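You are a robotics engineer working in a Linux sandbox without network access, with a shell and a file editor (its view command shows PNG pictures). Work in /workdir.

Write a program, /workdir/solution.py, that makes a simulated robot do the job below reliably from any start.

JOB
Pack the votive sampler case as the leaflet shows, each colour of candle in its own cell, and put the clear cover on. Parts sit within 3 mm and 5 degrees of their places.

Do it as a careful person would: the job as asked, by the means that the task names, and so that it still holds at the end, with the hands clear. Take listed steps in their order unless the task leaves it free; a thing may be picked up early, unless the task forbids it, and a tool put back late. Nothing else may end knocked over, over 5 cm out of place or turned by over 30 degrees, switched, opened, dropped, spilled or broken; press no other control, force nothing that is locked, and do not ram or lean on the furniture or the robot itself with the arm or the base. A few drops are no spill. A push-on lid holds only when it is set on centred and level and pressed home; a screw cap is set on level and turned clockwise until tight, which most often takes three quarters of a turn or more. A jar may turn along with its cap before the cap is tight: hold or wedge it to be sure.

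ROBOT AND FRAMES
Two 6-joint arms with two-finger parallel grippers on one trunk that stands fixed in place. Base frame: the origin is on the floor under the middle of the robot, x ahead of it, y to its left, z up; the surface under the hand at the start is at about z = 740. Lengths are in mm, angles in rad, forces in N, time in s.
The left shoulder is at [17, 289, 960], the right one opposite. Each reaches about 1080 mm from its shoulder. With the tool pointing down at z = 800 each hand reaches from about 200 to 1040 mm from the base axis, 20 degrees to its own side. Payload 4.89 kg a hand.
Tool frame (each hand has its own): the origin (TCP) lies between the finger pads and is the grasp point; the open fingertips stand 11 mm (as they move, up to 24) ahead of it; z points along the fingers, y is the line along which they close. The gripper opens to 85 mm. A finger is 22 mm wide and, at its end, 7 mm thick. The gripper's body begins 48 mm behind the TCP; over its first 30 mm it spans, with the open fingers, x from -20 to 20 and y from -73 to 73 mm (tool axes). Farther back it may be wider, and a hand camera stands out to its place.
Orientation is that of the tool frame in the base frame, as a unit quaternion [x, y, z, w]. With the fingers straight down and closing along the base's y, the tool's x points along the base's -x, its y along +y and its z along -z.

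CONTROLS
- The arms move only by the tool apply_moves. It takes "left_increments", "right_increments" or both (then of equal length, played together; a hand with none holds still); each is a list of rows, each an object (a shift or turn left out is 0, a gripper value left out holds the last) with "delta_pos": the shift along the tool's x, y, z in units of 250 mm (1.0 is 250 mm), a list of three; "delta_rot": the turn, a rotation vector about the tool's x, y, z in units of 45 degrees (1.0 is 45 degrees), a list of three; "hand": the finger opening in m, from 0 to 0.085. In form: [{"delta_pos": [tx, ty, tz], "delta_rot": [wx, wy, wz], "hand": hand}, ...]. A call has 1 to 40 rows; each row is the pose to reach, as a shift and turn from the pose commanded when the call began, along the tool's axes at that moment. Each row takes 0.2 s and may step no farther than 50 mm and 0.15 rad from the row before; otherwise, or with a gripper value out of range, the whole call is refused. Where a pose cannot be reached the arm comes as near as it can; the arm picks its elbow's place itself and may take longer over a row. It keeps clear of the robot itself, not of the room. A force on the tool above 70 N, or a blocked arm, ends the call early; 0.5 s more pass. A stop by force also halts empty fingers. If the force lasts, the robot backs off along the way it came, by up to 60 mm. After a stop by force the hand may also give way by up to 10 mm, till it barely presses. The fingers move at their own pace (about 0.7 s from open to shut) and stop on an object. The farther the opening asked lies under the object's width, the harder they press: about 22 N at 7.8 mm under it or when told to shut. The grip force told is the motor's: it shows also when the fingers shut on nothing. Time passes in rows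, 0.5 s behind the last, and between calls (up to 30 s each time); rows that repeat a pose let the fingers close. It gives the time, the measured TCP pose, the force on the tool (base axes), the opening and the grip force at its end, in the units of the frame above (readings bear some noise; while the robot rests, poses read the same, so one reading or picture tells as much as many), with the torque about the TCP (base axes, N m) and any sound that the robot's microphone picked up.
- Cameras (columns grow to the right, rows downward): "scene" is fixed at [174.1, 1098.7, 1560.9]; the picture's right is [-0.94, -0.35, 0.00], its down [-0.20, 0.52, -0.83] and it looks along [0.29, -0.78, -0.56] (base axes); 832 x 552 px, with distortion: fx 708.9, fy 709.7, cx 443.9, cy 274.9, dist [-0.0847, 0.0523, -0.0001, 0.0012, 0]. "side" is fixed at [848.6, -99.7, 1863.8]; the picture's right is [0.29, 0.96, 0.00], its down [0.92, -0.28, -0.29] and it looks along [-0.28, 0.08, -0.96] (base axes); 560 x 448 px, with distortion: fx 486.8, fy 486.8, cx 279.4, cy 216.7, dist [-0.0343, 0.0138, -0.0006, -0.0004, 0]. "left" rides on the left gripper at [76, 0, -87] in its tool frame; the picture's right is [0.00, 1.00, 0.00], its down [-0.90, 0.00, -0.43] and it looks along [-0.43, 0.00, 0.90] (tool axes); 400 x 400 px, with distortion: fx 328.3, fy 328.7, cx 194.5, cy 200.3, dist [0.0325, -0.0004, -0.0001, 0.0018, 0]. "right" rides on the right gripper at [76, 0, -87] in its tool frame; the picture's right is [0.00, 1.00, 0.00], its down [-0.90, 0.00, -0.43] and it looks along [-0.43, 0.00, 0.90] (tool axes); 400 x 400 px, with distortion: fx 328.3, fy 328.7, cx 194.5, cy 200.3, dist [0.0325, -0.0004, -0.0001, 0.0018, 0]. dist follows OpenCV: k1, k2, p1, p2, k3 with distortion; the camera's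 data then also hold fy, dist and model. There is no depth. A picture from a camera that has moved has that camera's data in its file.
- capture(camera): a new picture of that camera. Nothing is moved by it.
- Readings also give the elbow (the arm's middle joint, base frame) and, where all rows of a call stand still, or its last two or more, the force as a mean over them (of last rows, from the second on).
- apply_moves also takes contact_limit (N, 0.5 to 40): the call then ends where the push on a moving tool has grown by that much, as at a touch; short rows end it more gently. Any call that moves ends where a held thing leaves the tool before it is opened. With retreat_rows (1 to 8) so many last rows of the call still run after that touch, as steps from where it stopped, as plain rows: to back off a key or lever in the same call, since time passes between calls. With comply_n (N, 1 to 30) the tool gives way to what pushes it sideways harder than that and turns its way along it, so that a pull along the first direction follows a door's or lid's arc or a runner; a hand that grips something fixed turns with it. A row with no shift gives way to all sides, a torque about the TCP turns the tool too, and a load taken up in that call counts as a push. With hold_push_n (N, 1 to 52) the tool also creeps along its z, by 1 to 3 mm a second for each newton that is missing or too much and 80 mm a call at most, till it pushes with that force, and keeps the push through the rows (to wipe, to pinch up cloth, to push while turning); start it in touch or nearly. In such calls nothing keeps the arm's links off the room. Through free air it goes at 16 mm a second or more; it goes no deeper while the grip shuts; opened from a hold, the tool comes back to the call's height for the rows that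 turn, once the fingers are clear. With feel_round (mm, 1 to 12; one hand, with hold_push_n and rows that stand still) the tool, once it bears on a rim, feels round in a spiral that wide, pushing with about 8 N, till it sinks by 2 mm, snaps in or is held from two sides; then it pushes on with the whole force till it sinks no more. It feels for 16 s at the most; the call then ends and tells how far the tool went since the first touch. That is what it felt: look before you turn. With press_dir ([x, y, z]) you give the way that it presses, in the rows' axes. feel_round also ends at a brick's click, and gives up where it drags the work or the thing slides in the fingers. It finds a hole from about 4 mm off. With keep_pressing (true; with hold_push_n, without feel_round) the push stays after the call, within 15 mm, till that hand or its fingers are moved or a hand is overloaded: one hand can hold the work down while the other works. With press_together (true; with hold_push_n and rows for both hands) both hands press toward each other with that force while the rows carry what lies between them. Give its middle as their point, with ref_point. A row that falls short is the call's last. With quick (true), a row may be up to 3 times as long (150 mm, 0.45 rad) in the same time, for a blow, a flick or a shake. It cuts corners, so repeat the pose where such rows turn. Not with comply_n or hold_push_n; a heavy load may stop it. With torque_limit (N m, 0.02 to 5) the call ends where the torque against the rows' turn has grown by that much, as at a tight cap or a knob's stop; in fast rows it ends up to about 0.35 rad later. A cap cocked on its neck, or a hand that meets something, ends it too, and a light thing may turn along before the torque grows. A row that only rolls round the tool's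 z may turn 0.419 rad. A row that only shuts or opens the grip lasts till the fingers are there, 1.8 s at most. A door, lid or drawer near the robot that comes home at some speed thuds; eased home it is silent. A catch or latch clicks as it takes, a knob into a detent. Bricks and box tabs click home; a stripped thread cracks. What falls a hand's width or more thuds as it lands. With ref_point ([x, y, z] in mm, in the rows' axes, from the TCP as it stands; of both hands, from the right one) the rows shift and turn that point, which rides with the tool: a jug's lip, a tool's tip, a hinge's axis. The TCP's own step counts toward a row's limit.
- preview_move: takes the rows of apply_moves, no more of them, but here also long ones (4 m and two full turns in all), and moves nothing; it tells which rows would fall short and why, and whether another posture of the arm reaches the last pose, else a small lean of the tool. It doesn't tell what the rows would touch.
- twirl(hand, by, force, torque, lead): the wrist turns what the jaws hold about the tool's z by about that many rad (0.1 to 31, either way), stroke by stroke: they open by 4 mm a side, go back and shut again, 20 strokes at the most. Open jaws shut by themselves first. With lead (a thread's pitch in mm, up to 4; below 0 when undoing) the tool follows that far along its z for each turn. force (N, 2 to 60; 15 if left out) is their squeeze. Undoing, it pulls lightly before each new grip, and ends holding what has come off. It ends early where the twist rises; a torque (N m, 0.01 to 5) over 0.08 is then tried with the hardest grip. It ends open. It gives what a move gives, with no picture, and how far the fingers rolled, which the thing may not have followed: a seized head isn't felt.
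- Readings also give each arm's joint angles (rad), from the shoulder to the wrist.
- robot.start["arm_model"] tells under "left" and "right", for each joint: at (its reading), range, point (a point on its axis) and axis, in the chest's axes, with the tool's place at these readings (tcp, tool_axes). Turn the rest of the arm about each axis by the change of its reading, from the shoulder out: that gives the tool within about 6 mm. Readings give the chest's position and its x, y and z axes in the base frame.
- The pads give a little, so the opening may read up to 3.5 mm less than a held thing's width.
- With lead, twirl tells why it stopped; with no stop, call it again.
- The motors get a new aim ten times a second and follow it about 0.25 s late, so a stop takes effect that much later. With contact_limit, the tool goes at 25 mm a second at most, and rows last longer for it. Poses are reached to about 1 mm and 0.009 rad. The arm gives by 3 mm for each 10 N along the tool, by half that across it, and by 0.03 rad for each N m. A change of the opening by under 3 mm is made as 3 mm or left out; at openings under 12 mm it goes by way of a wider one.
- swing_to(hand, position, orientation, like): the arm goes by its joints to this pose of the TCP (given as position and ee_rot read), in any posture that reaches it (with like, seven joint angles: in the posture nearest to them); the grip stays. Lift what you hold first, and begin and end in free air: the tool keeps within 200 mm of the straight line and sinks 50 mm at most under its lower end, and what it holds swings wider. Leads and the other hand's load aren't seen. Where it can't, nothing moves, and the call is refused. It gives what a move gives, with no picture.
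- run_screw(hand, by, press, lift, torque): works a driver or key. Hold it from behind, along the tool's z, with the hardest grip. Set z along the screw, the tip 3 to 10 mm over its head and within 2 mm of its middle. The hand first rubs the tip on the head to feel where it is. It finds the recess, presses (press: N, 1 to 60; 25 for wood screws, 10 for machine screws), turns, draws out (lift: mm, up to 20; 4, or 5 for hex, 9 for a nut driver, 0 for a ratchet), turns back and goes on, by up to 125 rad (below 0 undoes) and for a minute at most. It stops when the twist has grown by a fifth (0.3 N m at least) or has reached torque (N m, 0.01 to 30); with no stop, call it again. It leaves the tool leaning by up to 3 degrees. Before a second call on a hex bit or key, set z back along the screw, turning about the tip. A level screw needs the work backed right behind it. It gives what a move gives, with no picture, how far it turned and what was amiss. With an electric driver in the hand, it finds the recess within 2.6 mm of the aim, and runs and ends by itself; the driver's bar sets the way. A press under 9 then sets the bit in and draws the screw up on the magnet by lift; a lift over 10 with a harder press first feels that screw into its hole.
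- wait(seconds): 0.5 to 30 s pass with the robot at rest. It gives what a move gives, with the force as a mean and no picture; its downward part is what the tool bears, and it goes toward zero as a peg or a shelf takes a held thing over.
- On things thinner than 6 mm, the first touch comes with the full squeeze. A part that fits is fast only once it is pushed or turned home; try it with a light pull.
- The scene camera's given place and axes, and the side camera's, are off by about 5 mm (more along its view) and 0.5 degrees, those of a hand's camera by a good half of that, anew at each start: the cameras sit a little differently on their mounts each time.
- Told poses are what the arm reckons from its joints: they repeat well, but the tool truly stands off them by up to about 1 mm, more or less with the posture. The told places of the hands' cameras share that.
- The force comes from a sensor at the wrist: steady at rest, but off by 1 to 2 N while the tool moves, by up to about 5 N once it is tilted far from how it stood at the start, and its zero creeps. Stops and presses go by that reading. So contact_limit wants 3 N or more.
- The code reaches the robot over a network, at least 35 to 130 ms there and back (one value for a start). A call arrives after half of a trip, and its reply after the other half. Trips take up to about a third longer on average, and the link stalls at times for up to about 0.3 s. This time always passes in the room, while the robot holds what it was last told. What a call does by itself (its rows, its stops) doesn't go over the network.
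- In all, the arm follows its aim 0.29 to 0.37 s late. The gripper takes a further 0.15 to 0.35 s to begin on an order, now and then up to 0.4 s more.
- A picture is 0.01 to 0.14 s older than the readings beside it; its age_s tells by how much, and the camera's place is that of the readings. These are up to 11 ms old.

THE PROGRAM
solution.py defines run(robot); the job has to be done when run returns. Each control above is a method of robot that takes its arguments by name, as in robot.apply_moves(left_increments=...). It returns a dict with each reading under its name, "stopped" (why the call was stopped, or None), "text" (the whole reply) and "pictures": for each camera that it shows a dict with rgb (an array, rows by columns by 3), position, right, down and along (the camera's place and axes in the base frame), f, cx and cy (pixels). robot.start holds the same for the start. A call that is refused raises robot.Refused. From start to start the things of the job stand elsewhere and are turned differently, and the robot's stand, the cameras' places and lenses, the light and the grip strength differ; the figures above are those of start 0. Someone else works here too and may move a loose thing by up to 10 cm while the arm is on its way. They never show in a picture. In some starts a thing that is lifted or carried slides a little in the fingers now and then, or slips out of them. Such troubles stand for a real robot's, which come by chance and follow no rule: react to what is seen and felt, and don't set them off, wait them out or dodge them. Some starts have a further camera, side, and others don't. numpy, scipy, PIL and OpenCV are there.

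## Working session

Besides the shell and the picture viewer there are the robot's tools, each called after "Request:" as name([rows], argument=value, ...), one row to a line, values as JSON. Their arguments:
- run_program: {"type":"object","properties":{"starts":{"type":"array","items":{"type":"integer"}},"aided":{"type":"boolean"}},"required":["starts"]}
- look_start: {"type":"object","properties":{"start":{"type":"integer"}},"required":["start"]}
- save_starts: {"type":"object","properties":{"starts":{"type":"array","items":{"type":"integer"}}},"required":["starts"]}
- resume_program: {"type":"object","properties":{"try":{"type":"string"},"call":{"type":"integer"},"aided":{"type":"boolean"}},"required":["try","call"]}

Start 0 reads:
time_s: 0.0
left_position: [547.3, 121.4, 1055.2]
left_ee_rot: [0.0, 1.0, 0.0, 0.0]
left_force: [0.0, 0.0, 0.0]
left_torque: [0.0, 0.0, 0.0]
left_opening: 85.3
left_grip_force: 0.1
left_joint angles: [0.314, 0.171, 0.0, 1.611, 1.78, 1.571, 0.312]
left_elbow: [127.1, 391.0, 1379.1]
right_position: [572.2, -396.5, 991.7]
right_ee_rot: [0.0, 1.0, 0.0, 0.0]
right_force: [0.0, 0.0, 0.0]
right_torque: [0.0, 0.0, 0.0]
right_opening: 85.3
right_grip_force: 0.1
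right_joint angles: [-0.218, 0.077, 0.0, 1.887, 1.963, 1.571, -0.218]
right_elbow: [92.9, -419.9, 1384.0]
chest position: [0.1, -0.1, 960.0]
chest axes: [[1.0, 0.0, 0.0], [0.0, 1.0, 0.0], [0.0, 0.0, 1.0]]
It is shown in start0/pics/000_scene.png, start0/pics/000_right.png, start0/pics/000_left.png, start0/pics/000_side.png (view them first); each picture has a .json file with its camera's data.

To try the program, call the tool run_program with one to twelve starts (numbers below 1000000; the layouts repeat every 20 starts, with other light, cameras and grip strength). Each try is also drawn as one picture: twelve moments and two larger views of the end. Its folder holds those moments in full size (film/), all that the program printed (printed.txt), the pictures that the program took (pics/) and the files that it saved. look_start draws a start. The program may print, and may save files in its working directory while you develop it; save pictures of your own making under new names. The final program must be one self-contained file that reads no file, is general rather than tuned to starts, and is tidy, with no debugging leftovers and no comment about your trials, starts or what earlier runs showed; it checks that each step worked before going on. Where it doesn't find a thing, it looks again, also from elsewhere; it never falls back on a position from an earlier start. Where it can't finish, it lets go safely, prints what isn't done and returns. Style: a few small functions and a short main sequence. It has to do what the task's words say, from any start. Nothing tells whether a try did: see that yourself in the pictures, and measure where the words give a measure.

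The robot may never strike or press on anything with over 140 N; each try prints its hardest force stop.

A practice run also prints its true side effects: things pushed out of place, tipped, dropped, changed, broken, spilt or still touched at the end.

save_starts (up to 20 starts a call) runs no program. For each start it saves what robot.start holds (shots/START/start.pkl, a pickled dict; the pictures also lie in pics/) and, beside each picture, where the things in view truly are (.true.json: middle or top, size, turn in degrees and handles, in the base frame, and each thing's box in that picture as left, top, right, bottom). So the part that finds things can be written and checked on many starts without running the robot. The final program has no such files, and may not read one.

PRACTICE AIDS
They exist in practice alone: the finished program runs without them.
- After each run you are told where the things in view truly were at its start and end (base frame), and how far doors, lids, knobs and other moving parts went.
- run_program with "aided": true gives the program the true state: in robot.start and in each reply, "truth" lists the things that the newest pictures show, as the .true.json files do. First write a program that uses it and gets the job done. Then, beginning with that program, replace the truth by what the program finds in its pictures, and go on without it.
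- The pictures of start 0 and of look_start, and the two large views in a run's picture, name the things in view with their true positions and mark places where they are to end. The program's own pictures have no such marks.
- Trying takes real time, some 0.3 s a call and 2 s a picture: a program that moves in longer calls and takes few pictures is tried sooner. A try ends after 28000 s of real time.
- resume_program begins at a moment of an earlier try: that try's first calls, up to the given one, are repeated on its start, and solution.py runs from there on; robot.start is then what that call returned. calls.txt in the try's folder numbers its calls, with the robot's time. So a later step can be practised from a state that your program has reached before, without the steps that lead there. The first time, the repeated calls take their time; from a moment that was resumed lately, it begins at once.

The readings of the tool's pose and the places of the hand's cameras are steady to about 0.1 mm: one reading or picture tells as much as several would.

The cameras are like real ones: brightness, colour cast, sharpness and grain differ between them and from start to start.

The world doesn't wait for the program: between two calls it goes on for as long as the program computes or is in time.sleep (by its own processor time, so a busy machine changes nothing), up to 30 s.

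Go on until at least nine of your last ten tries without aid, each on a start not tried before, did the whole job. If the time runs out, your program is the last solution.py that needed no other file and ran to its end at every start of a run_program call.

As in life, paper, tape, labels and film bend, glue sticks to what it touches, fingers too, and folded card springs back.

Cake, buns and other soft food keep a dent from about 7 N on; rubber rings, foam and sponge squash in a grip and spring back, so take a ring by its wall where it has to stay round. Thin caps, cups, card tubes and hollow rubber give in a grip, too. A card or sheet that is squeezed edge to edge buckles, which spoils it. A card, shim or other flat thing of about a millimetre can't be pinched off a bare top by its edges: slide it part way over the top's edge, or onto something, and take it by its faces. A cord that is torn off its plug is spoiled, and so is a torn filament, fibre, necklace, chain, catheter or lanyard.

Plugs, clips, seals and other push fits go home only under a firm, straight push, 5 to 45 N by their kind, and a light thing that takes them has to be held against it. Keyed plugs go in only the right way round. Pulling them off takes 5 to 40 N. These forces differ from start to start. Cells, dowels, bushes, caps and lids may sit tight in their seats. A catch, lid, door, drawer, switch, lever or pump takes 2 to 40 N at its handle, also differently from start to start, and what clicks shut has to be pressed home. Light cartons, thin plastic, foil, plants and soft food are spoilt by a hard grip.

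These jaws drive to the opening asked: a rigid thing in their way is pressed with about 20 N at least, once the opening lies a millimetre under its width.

```bash
cd /workdir; ls -laR . | head -50; cat start0/pics/*.json
```

```text
.:
total 16
drwxr-xr-x  4 agent agent 4096 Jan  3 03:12 .
drwxr-xr-x 22 root  root  4096 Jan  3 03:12 ..
drwxr-xr-x  2 agent agent 4096 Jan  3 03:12 pics
drwxr-xr-x  3 agent agent 4096 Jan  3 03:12 start0

./pics:
total 8
drwxr-xr-x 2 agent agent 4096 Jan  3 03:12 .
drwxr-xr-x 4 agent agent 4096 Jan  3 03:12 ..

./start0:
total 12
drwxr-xr-x 3 agent agent 4096 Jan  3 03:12 .
drwxr-xr-x 4 agent agent 4096 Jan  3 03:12 ..
drwxr-xr-x 2 agent agent 4096 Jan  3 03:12 pics

./start0/pics:
total 1468
drwxr-xr-x 2 agent agent   4096 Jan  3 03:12 .
drwxr-xr-x 3 agent agent   4096 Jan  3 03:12 ..
-rw-r--r-- 1 agent agent    274 Jan  1  1970 000_left.json
-rw-r--r-- 1 agent agent 194184 Jan  1  1970 000_left.png
-rw-r--r-- 1 agent agent    271 Jan  1  1970 000_right.json
-rw-r--r-- 1 agent agent 229584 Jan  1  1970 000_right.png
-rw-r--r-- 1 agent agent    275 Jan  1  1970 000_scene.json
-rw-r--r-- 1 agent agent 638758 Jan  1  1970 000_scene.png
-rw-r--r-- 1 agent agent    273 Jan  1  1970 000_side.json
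-rw-r--r-- 1 agent agent 408772 Jan  1  1970 000_side.png
{"position": [470.6, 122.0, 1140.6], "right": [0.0006, 1.0, -0.0003], "down": [0.9025, -0.0004, 0.4307], "along": [0.4307, -0.0005, -0.9025], "f": 328.3, "cx": 194.5, "cy": 200.3, "fy": 328.7, "dist": [0.0325, -0.0004, -0.0001, 0.0018, 0], "model": "radial", "age_s": 0.021}{"position": [496.3, -396.9, 1078.3], "right": [0.0, 1.0, -0.0002], "down": [0.9026, 0.0001, 0.4304], "along": [0.4304, -0.0001, -0.9026], "f": 328.3, "cx": 194.5, "cy": 200.3, "fy": 328.7, "dist": [0.0325, -0.0004, -0.0001, 0.0018, 0], "model": "radial", "age_s": 0.041}{"position": [174.1, 1098.7, 1560.9], "right": [-0.935, -0.3545, 0.0], "down": [-0.1982, 0.5227, -0.8291], "along": [0.294, -0.7753, -0.5591], "f": 708.9, "cx": 443.9, "cy": 274.9, "fy": 709.7, "dist": [-0.0847, 0.0523, -0.0001, 0.0012, 0], "model": "radial", "age_s": 0.043}{"position": [848.6, -99.7, 1863.8], "right": [0.2902, 0.957, 0.0], "down": [0.9161, -0.2778, -0.289], "along": [-0.2766, 0.0839, -0.9573], "f": 486.8, "cx": 279.4, "cy": 216.7, "fy": 486.8, "dist": [-0.0343, 0.0138, -0.0006, -0.0004, 0], "model": "radial", "age_s": 0.022}
```

View /workdir/start0/pics/000_scene.png

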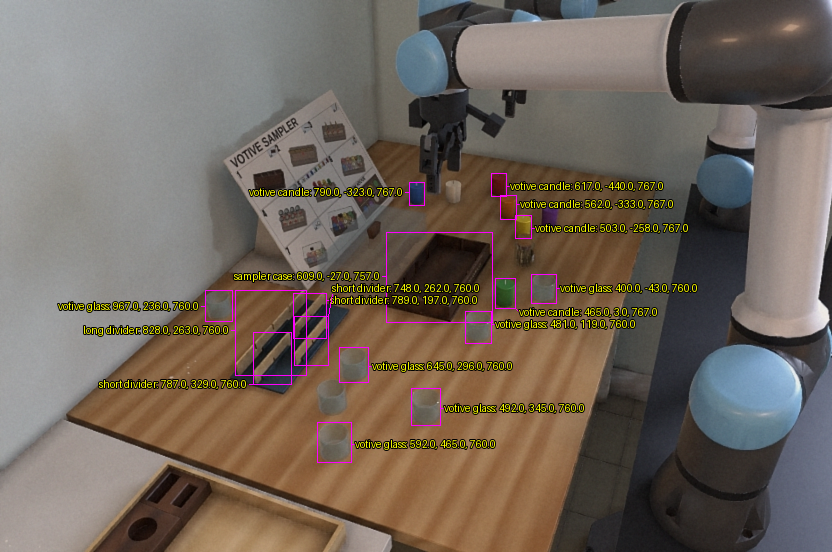

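View /workdir/start0/pics/000_side.png

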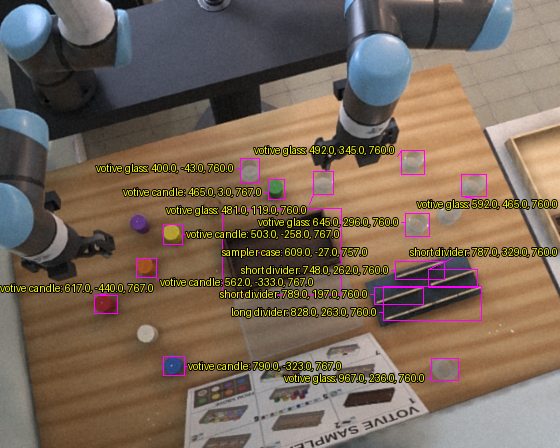

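View /workdir/start0/pics/000_left.png

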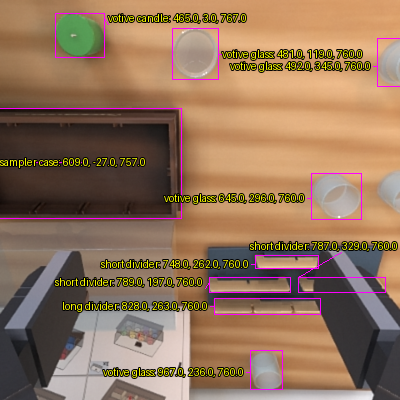

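View /workdir/start0/pics/000_right.png

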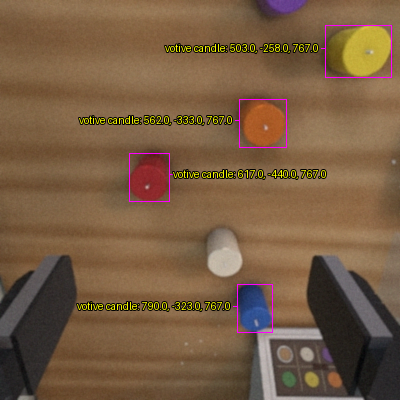

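Request:
save_starts(starts=[0,1,2,3,4,5,6,7,8,9,10,11,12,13,14,15,16,17,18,19])

```text
shots/0: start.pkl, pics/000_scene.true.json, pics/000_right.true.json, pics/000_left.true.json, pics/000_side.true.json
shots/1: start.pkl, pics/000_scene.true.json, pics/000_right.true.json, pics/000_left.true.json, pics/000_side.true.json
shots/2: start.pkl, pics/000_scene.true.json, pics/000_right.true.json, pics/000_left.true.json, pics/000_side.true.json
shots/3: start.pkl, pics/000_scene.true.json, pics/000_right.true.json, pics/000_left.true.json, pics/000_side.true.json
shots/4: start.pkl, pics/000_scene.true.json, pics/000_right.true.json, pics/000_left.true.json, pics/000_side.true.json
shots/5: start.pkl, pics/000_scene.true.json, pics/000_right.true.json, pics/000_left.true.json, pics/000_side.true.json
shots/6: start.pkl, pics/000_scene.true.json, pics/000_right.true.json, pics/000_left.true.json, pics/000_side.true.json
shots/7: start.pkl, pics/000_scene.true.json, pics/000_right.true.json, pics/000_left.true.json, pics/000_side.true.json
shots/8: start.pkl, pics/000_scene.true.json, pics/000_right.true.json, pics/000_left.true.json, pics/000_side.true.json
shots/9: start.pkl, pics/000_scene.true.json, pics/000_right.true.json, pics/000_left.true.json, pics/000_side.true.json
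shots/10: start.pkl, pics/000_scene.true.json, pics/000_right.true.json, pics/000_left.true.json, pics/000_side.true.json
shots/11: start.pkl, pics/000_scene.true.json, pics/000_right.true.json, pics/000_left.true.json, pics/000_side.true.json
shots/12: start.pkl, pics/000_scene.true.json, pics/000_right.true.json, pics/000_left.true.json, pics/000_side.true.json
shots/13: start.pkl, pics/000_scene.true.json, pics/000_right.true.json, pics/000_left.true.json, pics/000_side.true.json
shots/14: start.pkl, pics/000_scene.true.json, pics/000_right.true.json, pics/000_left.true.json, pics/000_side.true.json
shots/15: start.pkl, pics/000_scene.true.json, pics/000_right.true.json, pics/000_left.true.json, pics/000_side.true.json
shots/16: start.pkl, pics/000_scene.true.json, pics/000_right.true.json, pics/000_left.true.json, pics/000_side.true.json
shots/17: start.pkl, pics/000_scene.true.json, pics/000_right.true.json, pics/000_left.true.json, pics/000_side.true.json
shots/18: start.pkl, pics/000_scene.true.json, pics/000_right.true.json, pics/000_left.true.json, pics/000_side.true.json
shots/19: start.pkl, pics/000_scene.true.json, pics/000_right.true.json, pics/000_left.true.json, pics/000_side.true.json
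```

```bash
cd /workdir; ls shots/0 shots/0/pics; for c in scene side left right; do echo $c; cat shots/0/pics/000_$c.true.json; echo; done; python3 -c "
import pickle
s=pickle.load(open('shots/0/start.pkl','rb'))
for k,v in s.items():
    if k=='pictures':
        for c,p in v.items(): print(c,{a:(b if a!='rgb' else b.shape) for a,b in p.items()})
    else: print(k,v)
"; nproc; free -g; python3 -c "import cv2,scipy,numpy,sys;print(cv2.__version__,scipy.__version__,numpy.__version__,sys.version)"; pip list 2>/dev/null
```

```text
shots/0:
pics
start.pkl

shots/0/pics:
000_left.json
000_left.png
000_left.true.json
000_right.json
000_right.png
000_right.true.json
000_scene.json
000_scene.png
000_scene.true.json
000_side.json
000_side.png
000_side.true.json
scene
{"time_s": 0.0, "things": [{"name": "sampler case", "centre": [609.0, -27.0, 757.0], "size": [253.0, 135.0, 34.0], "yaw": -90.0, "tilt": 0, "foot_top_z": [740.0, 774.0], "box": [386, 232, 492, 322]}, {"name": "long divider", "centre": [828.0, 263.0, 760.0], "size": [232.0, 3.0, 28.0], "yaw": -89.0, "tilt": 0, "foot_top_z": [746.0, 774.0], "box": [235, 290, 306, 375]}, {"name": "short divider", "centre": [787.0, 329.0, 760.0], "size": [114.0, 3.0, 28.0], "yaw": -89.0, "tilt": 0, "foot_top_z": [746.0, 774.0], "box": [253, 332, 291, 384]}, {"name": "short divider", "centre": [789.0, 197.0, 760.0], "size": [114.0, 3.0, 28.0], "yaw": -89.0, "tilt": 0, "foot_top_z": [746.0, 774.0], "box": [293, 293, 326, 338]}, {"name": "short divider", "centre": [748.0, 262.0, 760.0], "size": [114.0, 3.0, 28.0], "yaw": -89.0, "tilt": 0, "foot_top_z": [746.0, 774.0], "box": [294, 316, 328, 365]}, {"name": "votive glass", "centre": [400.0, -43.0, 760.0], "size": [46.0, 46.0, 40.0], "yaw": 168.0, "tilt": 0, "foot_top_z": [740.0, 780.0],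 "box": [531, 274, 556, 303]}, {"name": "votive candle", "centre": [617.0, -440.0, 767.0], "size": [37.0, 37.0, 54.0], "yaw": 19.0, "tilt": 0, "foot_top_z": [740.0, 794.0], "box": [491, 173, 506, 196]}, {"name": "votive glass", "centre": [592.0, 465.0, 760.0], "size": [46.0, 46.0, 40.0], "yaw": 132.0, "tilt": 0, "foot_top_z": [740.0, 780.0], "box": [317, 422, 351, 462]}, {"name": "votive candle", "centre": [562.0, -333.0, 767.0], "size": [37.0, 37.0, 54.0], "yaw": 179.0, "tilt": 0, "foot_top_z": [740.0, 794.0], "box": [500, 195, 516, 219]}, {"name": "votive glass", "centre": [481.0, 119.0, 760.0], "size": [46.0, 46.0, 40.0], "yaw": 47.0, "tilt": 0, "foot_top_z": [740.0, 780.0], "box": [465, 311, 491, 343]}, {"name": "votive candle", "centre": [503.0, -258.0, 767.0], "size": [37.0, 37.0, 54.0], "yaw": -66.0, "tilt": 0, "foot_top_z": [740.0, 794.0], "box": [515, 215, 531, 238]}, {"name": "votive glass", "centre": [645.0, 296.0, 760.0], "size": [46.0, 46.0, 40.0], "yaw": -180.0, "tilt": 0, "foot_top_z": [740.0, 780.0], "box": [339, 347, 368, 382]}, {"name": "votive candle", "centre": [465.0, 3.0, 767.0], "size": [37.0, 37.0, 54.0], "yaw": 169.0, "tilt": 0, "foot_top_z": [740.0, 794.0], "box": [495, 278, 515, 308]}, {"name": "votive glass", "centre": [492.0, 345.0, 760.0], "size": [46.0, 46.0, 40.0], "yaw": 78.0, "tilt": 0, "foot_top_z": [740.0, 780.0], "box": [411, 388, 440, 425]}, {"name": "votive candle", "centre": [790.0, -323.0, 767.0], "size": [37.0, 37.0, 54.0], "yaw": -145.0, "tilt": 0, "foot_top_z": [740.0, 794.0], "box": [409, 182, 424, 205]}, {"name": "votive glass", "centre": [967.0, 236.0, 760.0], "size": [46.0, 46.0, 40.0], "yaw": 30.0, "tilt": 0, "foot_top_z": [740.0, 780.0], "box": [205, 290, 232, 321]}]}
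side
{"time_s": 0.0, "things": [{"name": "sampler case", "centre": [609.0, -27.0, 757.0], "size": [253.0, 135.0, 34.0], "yaw": -90.0, "tilt": 0, "foot_top_z": [740.0, 774.0], "box": [222, 208, 341, 294]}, {"name": "long divider", "centre": [828.0, 263.0, 760.0], "size": [232.0, 3.0, 28.0], "yaw": -89.0, "tilt": 0, "foot_top_z": [746.0, 774.0], "box": [383, 286, 481, 320]}, {"name": "short divider", "centre": [787.0, 329.0, 760.0], "size": [114.0, 3.0, 28.0], "yaw": -89.0, "tilt": 0, "foot_top_z": [746.0, 774.0], "box": [428, 269, 477, 287]}, {"name": "short divider", "centre": [789.0, 197.0, 760.0], "size": [114.0, 3.0, 28.0], "yaw": -89.0, "tilt": 0, "foot_top_z": [746.0, 774.0], "box": [374, 287, 423, 304]}, {"name": "short divider", "centre": [748.0, 262.0, 760.0], "size": [114.0, 3.0, 28.0], "yaw": -89.0, "tilt": 0, "foot_top_z": [746.0, 774.0], "box": [395, 261, 444, 279]}, {"name": "votive glass", "centre": [400.0, -43.0, 760.0], "size": [46.0, 46.0, 40.0], "yaw": 168.0, "tilt": 0, "foot_top_z": [740.0, 780.0], "box": [240, 158, 259, 182]}, {"name": "votive candle", "centre": [617.0, -440.0, 767.0], "size": [37.0, 37.0, 54.0], "yaw": 19.0, "tilt": 0, "foot_top_z": [740.0, 794.0], "box": [94, 295, 117, 313]}, {"name": "votive glass", "centre": [592.0, 465.0, 760.0], "size": [46.0, 46.0, 40.0], "yaw": 132.0, "tilt": 0, "foot_top_z": [740.0, 780.0], "box": [461, 174, 486, 196]}, {"name": "votive candle", "centre": [562.0, -333.0, 767.0], "size": [37.0, 37.0, 54.0], "yaw": 179.0, "tilt": 0, "foot_top_z": [740.0, 794.0], "box": [136, 258, 156, 277]}, {"name": "votive glass", "centre": [481.0, 119.0, 760.0], "size": [46.0, 46.0, 40.0], "yaw": 47.0, "tilt": 0, "foot_top_z": [740.0, 780.0], "box": [313, 171, 333, 194]}, {"name": "votive candle", "centre": [503.0, -258.0, 767.0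], "size": [37.0, 37.0, 54.0], "yaw": -66.0, "tilt": 0, "foot_top_z": [740.0, 794.0], "box": [163, 224, 182, 244]}, {"name": "votive glass", "centre": [645.0, 296.0, 760.0], "size": [46.0, 46.0, 40.0], "yaw": -180.0, "tilt": 0, "foot_top_z": [740.0, 780.0], "box": [405, 213, 429, 236]}, {"name": "votive candle", "centre": [465.0, 3.0, 767.0], "size": [37.0, 37.0, 54.0], "yaw": 169.0, "tilt": 0, "foot_top_z": [740.0, 794.0], "box": [268, 179, 284, 199]}, {"name": "votive glass", "centre": [492.0, 345.0, 760.0], "size": [46.0, 46.0, 40.0], "yaw": 78.0, "tilt": 0, "foot_top_z": [740.0, 780.0], "box": [401, 150, 424, 174]}, {"name": "votive candle", "centre": [790.0, -323.0, 767.0], "size": [37.0, 37.0, 54.0], "yaw": -145.0, "tilt": 0, "foot_top_z": [740.0, 794.0], "box": [163, 356, 184, 375]}, {"name": "votive glass", "centre": [967.0, 236.0, 760.0], "size": [46.0, 46.0, 40.0], "yaw": 30.0, "tilt": 0, "foot_top_z": [740.0, 780.0], "box": [431, 358, 458, 380]}]}
left
{"time_s": 0.0, "things": [{"name": "sampler case", "centre": [609.0, -27.0, 757.0], "size": [253.0, 135.0, 34.0], "yaw": -90.0, "tilt": 0, "foot_top_z": [740.0, 774.0], "box": [-12, 108, 181, 218]}, {"name": "long divider", "centre": [828.0, 263.0, 760.0], "size": [232.0, 3.0, 28.0], "yaw": -89.0, "tilt": 0, "foot_top_z": [746.0, 774.0], "box": [214, 298, 320, 314]}, {"name": "short divider", "centre": [787.0, 329.0, 760.0], "size": [114.0, 3.0, 28.0], "yaw": -89.0, "tilt": 0, "foot_top_z": [746.0, 774.0], "box": [298, 277, 385, 292]}, {"name": "short divider", "centre": [789.0, 197.0, 760.0], "size": [114.0, 3.0, 28.0], "yaw": -89.0, "tilt": 0, "foot_top_z": [746.0, 774.0], "box": [209, 277, 290, 292]}, {"name": "short divider", "centre": [748.0, 262.0, 760.0], "size": [114.0, 3.0, 28.0], "yaw": -89.0, "tilt":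 0, "foot_top_z": [746.0, 774.0], "box": [255, 255, 318, 268]}, {"name": "votive glass", "centre": [400.0, -43.0, 760.0], "size": [46.0, 46.0, 40.0], "yaw": 168.0, "tilt": 0, "foot_top_z": [740.0, 780.0]}, {"name": "votive candle", "centre": [617.0, -440.0, 767.0], "size": [37.0, 37.0, 54.0], "yaw": 19.0, "tilt": 0, "foot_top_z": [740.0, 794.0]}, {"name": "votive glass", "centre": [592.0, 465.0, 760.0], "size": [46.0, 46.0, 40.0], "yaw": 132.0, "tilt": 0, "foot_top_z": [740.0, 780.0]}, {"name": "votive candle", "centre": [562.0, -333.0, 767.0], "size": [37.0, 37.0, 54.0], "yaw": 179.0, "tilt": 0, "foot_top_z": [740.0, 794.0]}, {"name": "votive glass", "centre": [481.0, 119.0, 760.0], "size": [46.0, 46.0, 40.0], "yaw": 47.0, "tilt": 0, "foot_top_z": [740.0, 780.0], "box": [172, 28, 218, 79]}, {"name": "votive candle", "centre": [503.0, -258.0, 767.0], "size": [37.0, 37.0, 54.0], "yaw": -66.0, "tilt": 0, "foot_top_z": [740.0, 794.0]}, {"name": "votive glass", "centre": [645.0, 296.0, 760.0], "size": [46.0, 46.0, 40.0], "yaw": -180.0, "tilt": 0, "foot_top_z": [740.0, 780.0], "box": [311, 173, 361, 219]}, {"name": "votive candle", "centre": [465.0, 3.0, 767.0], "size": [37.0, 37.0, 54.0], "yaw": 169.0, "tilt": 0, "foot_top_z": [740.0, 794.0], "box": [55, 13, 104, 57]}, {"name": "votive glass", "centre": [492.0, 345.0, 760.0], "size": [46.0, 46.0, 40.0], "yaw": 78.0, "tilt": 0, "foot_top_z": [740.0, 780.0], "box": [377, 38, 404, 86]}, {"name": "votive candle", "centre": [790.0, -323.0, 767.0], "size": [37.0, 37.0, 54.0], "yaw": -145.0, "tilt": 0, "foot_top_z": [740.0, 794.0]}, {"name": "votive glass", "centre": [967.0, 236.0, 760.0], "size": [46.0, 46.0, 40.0], "yaw": 30.0, "tilt": 0, "foot_top_z": [740.0, 780.0], "box": [250, 350, 282, 389]}]}
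right
{"time_s": 0.0, "things": [{"name": "sampler case", "centre": [609.0, -27.0, 757.0], "size": [253.0, 135.0, 34.0], "yaw": -90.0, "tilt": 0, "foot_top_z": [740.0, 774.0]}, {"name": "long divider", "centre": [828.0, 263.0, 760.0], "size": [232.0, 3.0, 28.0], "yaw": -89.0, "tilt": 0, "foot_top_z": [746.0, 774.0]}, {"name": "short divider", "centre": [787.0, 329.0, 760.0], "size": [114.0, 3.0, 28.0], "yaw": -89.0, "tilt": 0, "foot_top_z": [746.0, 774.0]}, {"name": "short divider", "centre": [789.0, 197.0, 760.0], "size": [114.0, 3.0, 28.0], "yaw": -89.0, "tilt": 0, "foot_top_z": [746.0, 774.0]}, {"name": "short divider", "centre": [748.0, 262.0, 760.0], "size": [114.0, 3.0, 28.0], "yaw": -89.0, "tilt": 0, "foot_top_z": [746.0, 774.0]}, {"name": "votive glass", "centre": [400.0, -43.0, 760.0], "size": [46.0, 46.0, 40.0], "yaw": 168.0, "tilt": 0, "foot_top_z": [740.0, 780.0]}, {"name": "votive candle", "centre": [617.0, -440.0, 767.0], "size": [37.0, 37.0, 54.0], "yaw": 19.0, "tilt": 0, "foot_top_z": [740.0, 794.0], "box": [129, 153, 169, 201]}, {"name": "votive glass", "centre": [592.0, 465.0, 760.0], "size": [46.0, 46.0, 40.0], "yaw": 132.0, "tilt": 0, "foot_top_z": [740.0, 780.0]}, {"name": "votive candle", "centre": [562.0, -333.0, 767.0], "size": [37.0, 37.0, 54.0], "yaw": 179.0, "tilt": 0, "foot_top_z": [740.0, 794.0], "box": [239, 99, 286, 147]}, {"name": "votive glass", "centre": [481.0, 119.0, 760.0], "size": [46.0, 46.0, 40.0], "yaw": 47.0, "tilt": 0, "foot_top_z": [740.0, 780.0]}, {"name": "votive candle", "centre": [503.0, -258.0, 767.0], "size": [37.0, 37.0, 54.0], "yaw": -66.0, "tilt": 0, "foot_top_z": [740.0, 794.0], "box": [325, 25, 391, 77]}, {"name": "votive glass", "centre": [645.0, 296.0, 760.0], "size": [46.0, 46.0, 40.0], "yaw": -180.0, "tilt": 0, "foot_top_z":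 [740.0, 780.0]}, {"name": "votive candle", "centre": [465.0, 3.0, 767.0], "size": [37.0, 37.0, 54.0], "yaw": 169.0, "tilt": 0, "foot_top_z": [740.0, 794.0]}, {"name": "votive glass", "centre": [492.0, 345.0, 760.0], "size": [46.0, 46.0, 40.0], "yaw": 78.0, "tilt": 0, "foot_top_z": [740.0, 780.0]}, {"name": "votive candle", "centre": [790.0, -323.0, 767.0], "size": [37.0, 37.0, 54.0], "yaw": -145.0, "tilt": 0, "foot_top_z": [740.0, 794.0], "box": [237, 284, 272, 332]}, {"name": "votive glass", "centre": [967.0, 236.0, 760.0], "size": [46.0, 46.0, 40.0], "yaw": 30.0, "tilt": 0, "foot_top_z": [740.0, 780.0]}]}
stopped None
text time_s: 0.0
left_position: [547.3, 121.4, 1055.2]
left_ee_rot: [0.0, 1.0, 0.0, 0.0]
left_force: [0.0, 0.0, 0.0]
left_torque: [0.0, 0.0, 0.0]
left_opening: 85.3
left_grip_force: 0.1
left_joint angles: [0.314, 0.171, 0.0, 1.611, 1.78, 1.571, 0.312]
left_elbow: [127.1, 391.0, 1379.1]
right_position: [572.2, -396.5, 991.7]
right_ee_rot: [0.0, 1.0, 0.0, 0.0]
right_force: [0.0, 0.0, 0.0]
right_torque: [0.0, 0.0, 0.0]
right_opening: 85.3
right_grip_force: 0.1
right_joint angles: [-0.218, 0.077, 0.0, 1.887, 1.963, 1.571, -0.218]
right_elbow: [92.9, -419.9, 1384.0]
chest position: [0.1, -0.1, 960.0]
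chest axes: [[1.0, 0.0, 0.0], [0.0, 1.0, 0.0], [0.0, 0.0, 1.0]]
time_s 0.0
left_position [547.3, 121.4, 1055.2]
left_ee_rot [0.0, 1.0, 0.0, 0.0]
left_force [0.0, 0.0, 0.0]
left_torque [0.0, 0.0, 0.0]
left_opening 85.3
left_grip_force 0.1
left_joint angles [0.314, 0.171, 0.0, 1.611, 1.78, 1.571, 0.312]
left_elbow [127.1, 391.0, 1379.1]
right_position [572.2, -396.5, 991.7]
right_ee_rot [0.0, 1.0, 0.0, 0.0]
right_force [0.0, 0.0, 0.0]
right_torque [0.0, 0.0, 0.0]
right_opening 85.3
right_grip_force 0.1
right_joint angles [-0.218, 0.077, 0.0, 1.887, 1.963, 1.571, -0.218]
right_elbow [92.9, -419.9, 1384.0]
chest position [0.1, -0.1, 960.0]
chest axes [[1.0, 0.0, 0.0], [0.0, 1.0, 0.0], [0.0, 0.0, 1.0]]
scene {'position': array([ 174.1, 1098.7, 1560.9]), 'right': array([-0.935 , -0.3545,  0.    ]), 'down': array([-0.1982,  0.5227, -0.8291]), 'along': array([ 0.294 , -0.7753, -0.5591]), 'f': 708.9, 'cx': 443.9, 'cy': 274.9, 'fy': 709.7, 'dist': array([-0.0847,  0.0523, -0.0001,  0.0012,  0.    ]), 'model': 'radial', 'age_s': 0.043, 'rgb': (552, 832, 3)}
right {'position': array([ 496.3, -396.9, 1078.3]), 'right': array([ 0.e+00,  1.e+00, -2.e-04]), 'down': array([9.026e-01, 1.000e-04, 4.304e-01]), 'along': array([ 4.304e-01, -1.000e-04, -9.026e-01]), 'f': 328.3, 'cx': 194.5, 'cy': 200.3, 'fy': 328.7, 'dist': array([ 0.0325, -0.0004, -0.0001,  0.0018,  0.    ]), 'model': 'radial', 'age_s': 0.041, 'rgb': (400, 400, 3)}
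left {'position': array([ 470.6,  122. , 1140.6]), 'right': array([ 6.e-04,  1.e+00, -3.e-04]), 'down': array([ 9.025e-01, -4.000e-04,  4.307e-01]), 'along': array([ 4.307e-01, -5.000e-04, -9.025e-01]), 'f': 328.3, 'cx': 194.5, 'cy': 200.3, 'fy': 328.7, 'dist': array([ 0.0325, -0.0004, -0.0001,  0.0018,  0.    ]), 'model': 'radial', 'age_s': 0.021, 'rgb': (400, 400, 3)}
side {'position': array([ 848.6,  -99.7, 1863.8]), 'right': array([0.2902, 0.957 , 0.    ]), 'down': array([ 0.9161, -0.2778, -0.289 ]), 'along': array([-0.2766,  0.0839, -0.9573]), 'f': 486.8, 'cx': 279.4, 'cy': 216.7, 'fy': 486.8, 'dist': array([-0.0343,  0.0138, -0.0006, -0.0004,  0.    ]), 'model': 'radial', 'age_s': 0.022, 'rgb': (448, 560, 3)}
arm_model {'left': {'at': [0.31346, 0.17087, 0.0, 1.61007, 1.78093, 1.5708, 0.31311], 'range': [[-2.96706, 2.96706], [-1.65806, 1.95477], [0.0, 0.0], [0.03491, 2.86234], [-1.15192, 4.76475], [-2.96706, 2.96706], [-3.05433, 3.05433]], 'point': [[60.0, 420.0, 0.0], [17.4, 288.7, 0.0], [17.4, 288.7, 0.0], [126.6, 391.1, 418.8], [491.3, 272.8, 337.1], [452.1, 152.0, 337.0], [547.2, 121.2, 237.0]], 'axis': [[0.0, 0.0, -1.0], [0.3084, 0.9513, 0.0], [0.0, 0.0, 0.0], [0.3084, 0.9513, 0.0], [-0.3084, -0.9513, 0.0], [0.9513, -0.3084, 0.0], [0.0, 0.0, 1.0]], 'slides': [False, False, False, False, False, False, False], 'tcp': [547.2, 121.2, 95.0], 'tool_axes': [[-1.0, 0.0005, 0.0], [0.0005, 1.0, 0.0], [0.0, 0.0, -1.0]]}, 'right': {'at': [-0.21869, 0.07714, 0.0, 1.88688, 1.96384, 1.57062, -0.21852], 'range': [[-2.96706, 2.96706], [-1.65806, 1.95477], [0.0, 0.0], [0.03491, 2.86234], [-1.15192, 4.76475], [-2.96706, 2.96706], [-3.05433, 3.05433]], 'point': [[60.0, -420.0, 0.0], [90.0, -285.3, 0.0], [90.0, -285.3, 0.0], [93.5, -420.3, 423.7], [446.9, -498.9, 273.5], [474.5, -374.9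, 273.5], [572.1, -396.6, 173.5]], 'axis': [[0.0, 0.0, 1.0], [0.217, 0.9762, 0.0], [0.0, 0.0, 0.0], [0.217, 0.9762, 0.0], [-0.217, -0.9762, 0.0], [-0.9762, 0.217, 0.0002], [-0.0001, 0.0003, -1.0]], 'slides': [False, False, False, False, False, False, False], 'tcp': [572.1, -396.5, 31.5], 'tool_axes': [[-1.0, 0.0002, 0.0001], [0.0002, 1.0, 0.0003], [-0.0001, 0.0003, -1.0]]}}
2
               total        used        free      shared  buff/cache   available
Mem:               3           0           3           0           0           3
Swap:              0           0           0
4.12.0 1.16.1 2.3.5 3.13.15 (main, Aug  5 2026, 12:25:43) [GCC 15.3.0]
```

```bash
cd /workdir; mkdir -p v; cat > mont.py <<'E'
import sys,cv2,numpy as np
def mont(files,cols,out,scale=1.0,labels=None):
    ims=[cv2.imread(f) if isinstance(f,str) else f for f in files]
    ims=[cv2.resize(i,None,fx=scale,fy=scale,interpolation=cv2.INTER_AREA if scale<1 else cv2.INTER_CUBIC) for i in ims]
    h=max(i.shape[0] for i in ims);w=max(i.shape[1] for i in ims)
    rows=(len(ims)+cols-1)//cols
    M=np.zeros((rows*h,cols*w,3),np.uint8)
    for k,i in enumerate(ims):
        r,c=divmod(k,cols);M[r*h:r*h+i.shape[0],c*w:c*w+i.shape[1]]=i
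        t=labels[k] if labels else str(k)
        cv2.putText(M,t,(c*w+4,r*h+16),0,0.5,(0,255,255),1)
    cv2.imwrite(out,M)
E
python3 -c "
from mont import *
mont([f'shots/{i}/pics/000_scene.png' for i in range(0,6)],2,'v/a.png',1.0,[str(i) for i in range(6)])
im=cv2.imread('shots/0/pics/000_scene.png')
cv2.imwrite('v/b.png',cv2.resize(im[70:470,190:590],None,fx=3,fy=3,interpolation=cv2.INTER_CUBIC))
"
```

```text
(no output)
```

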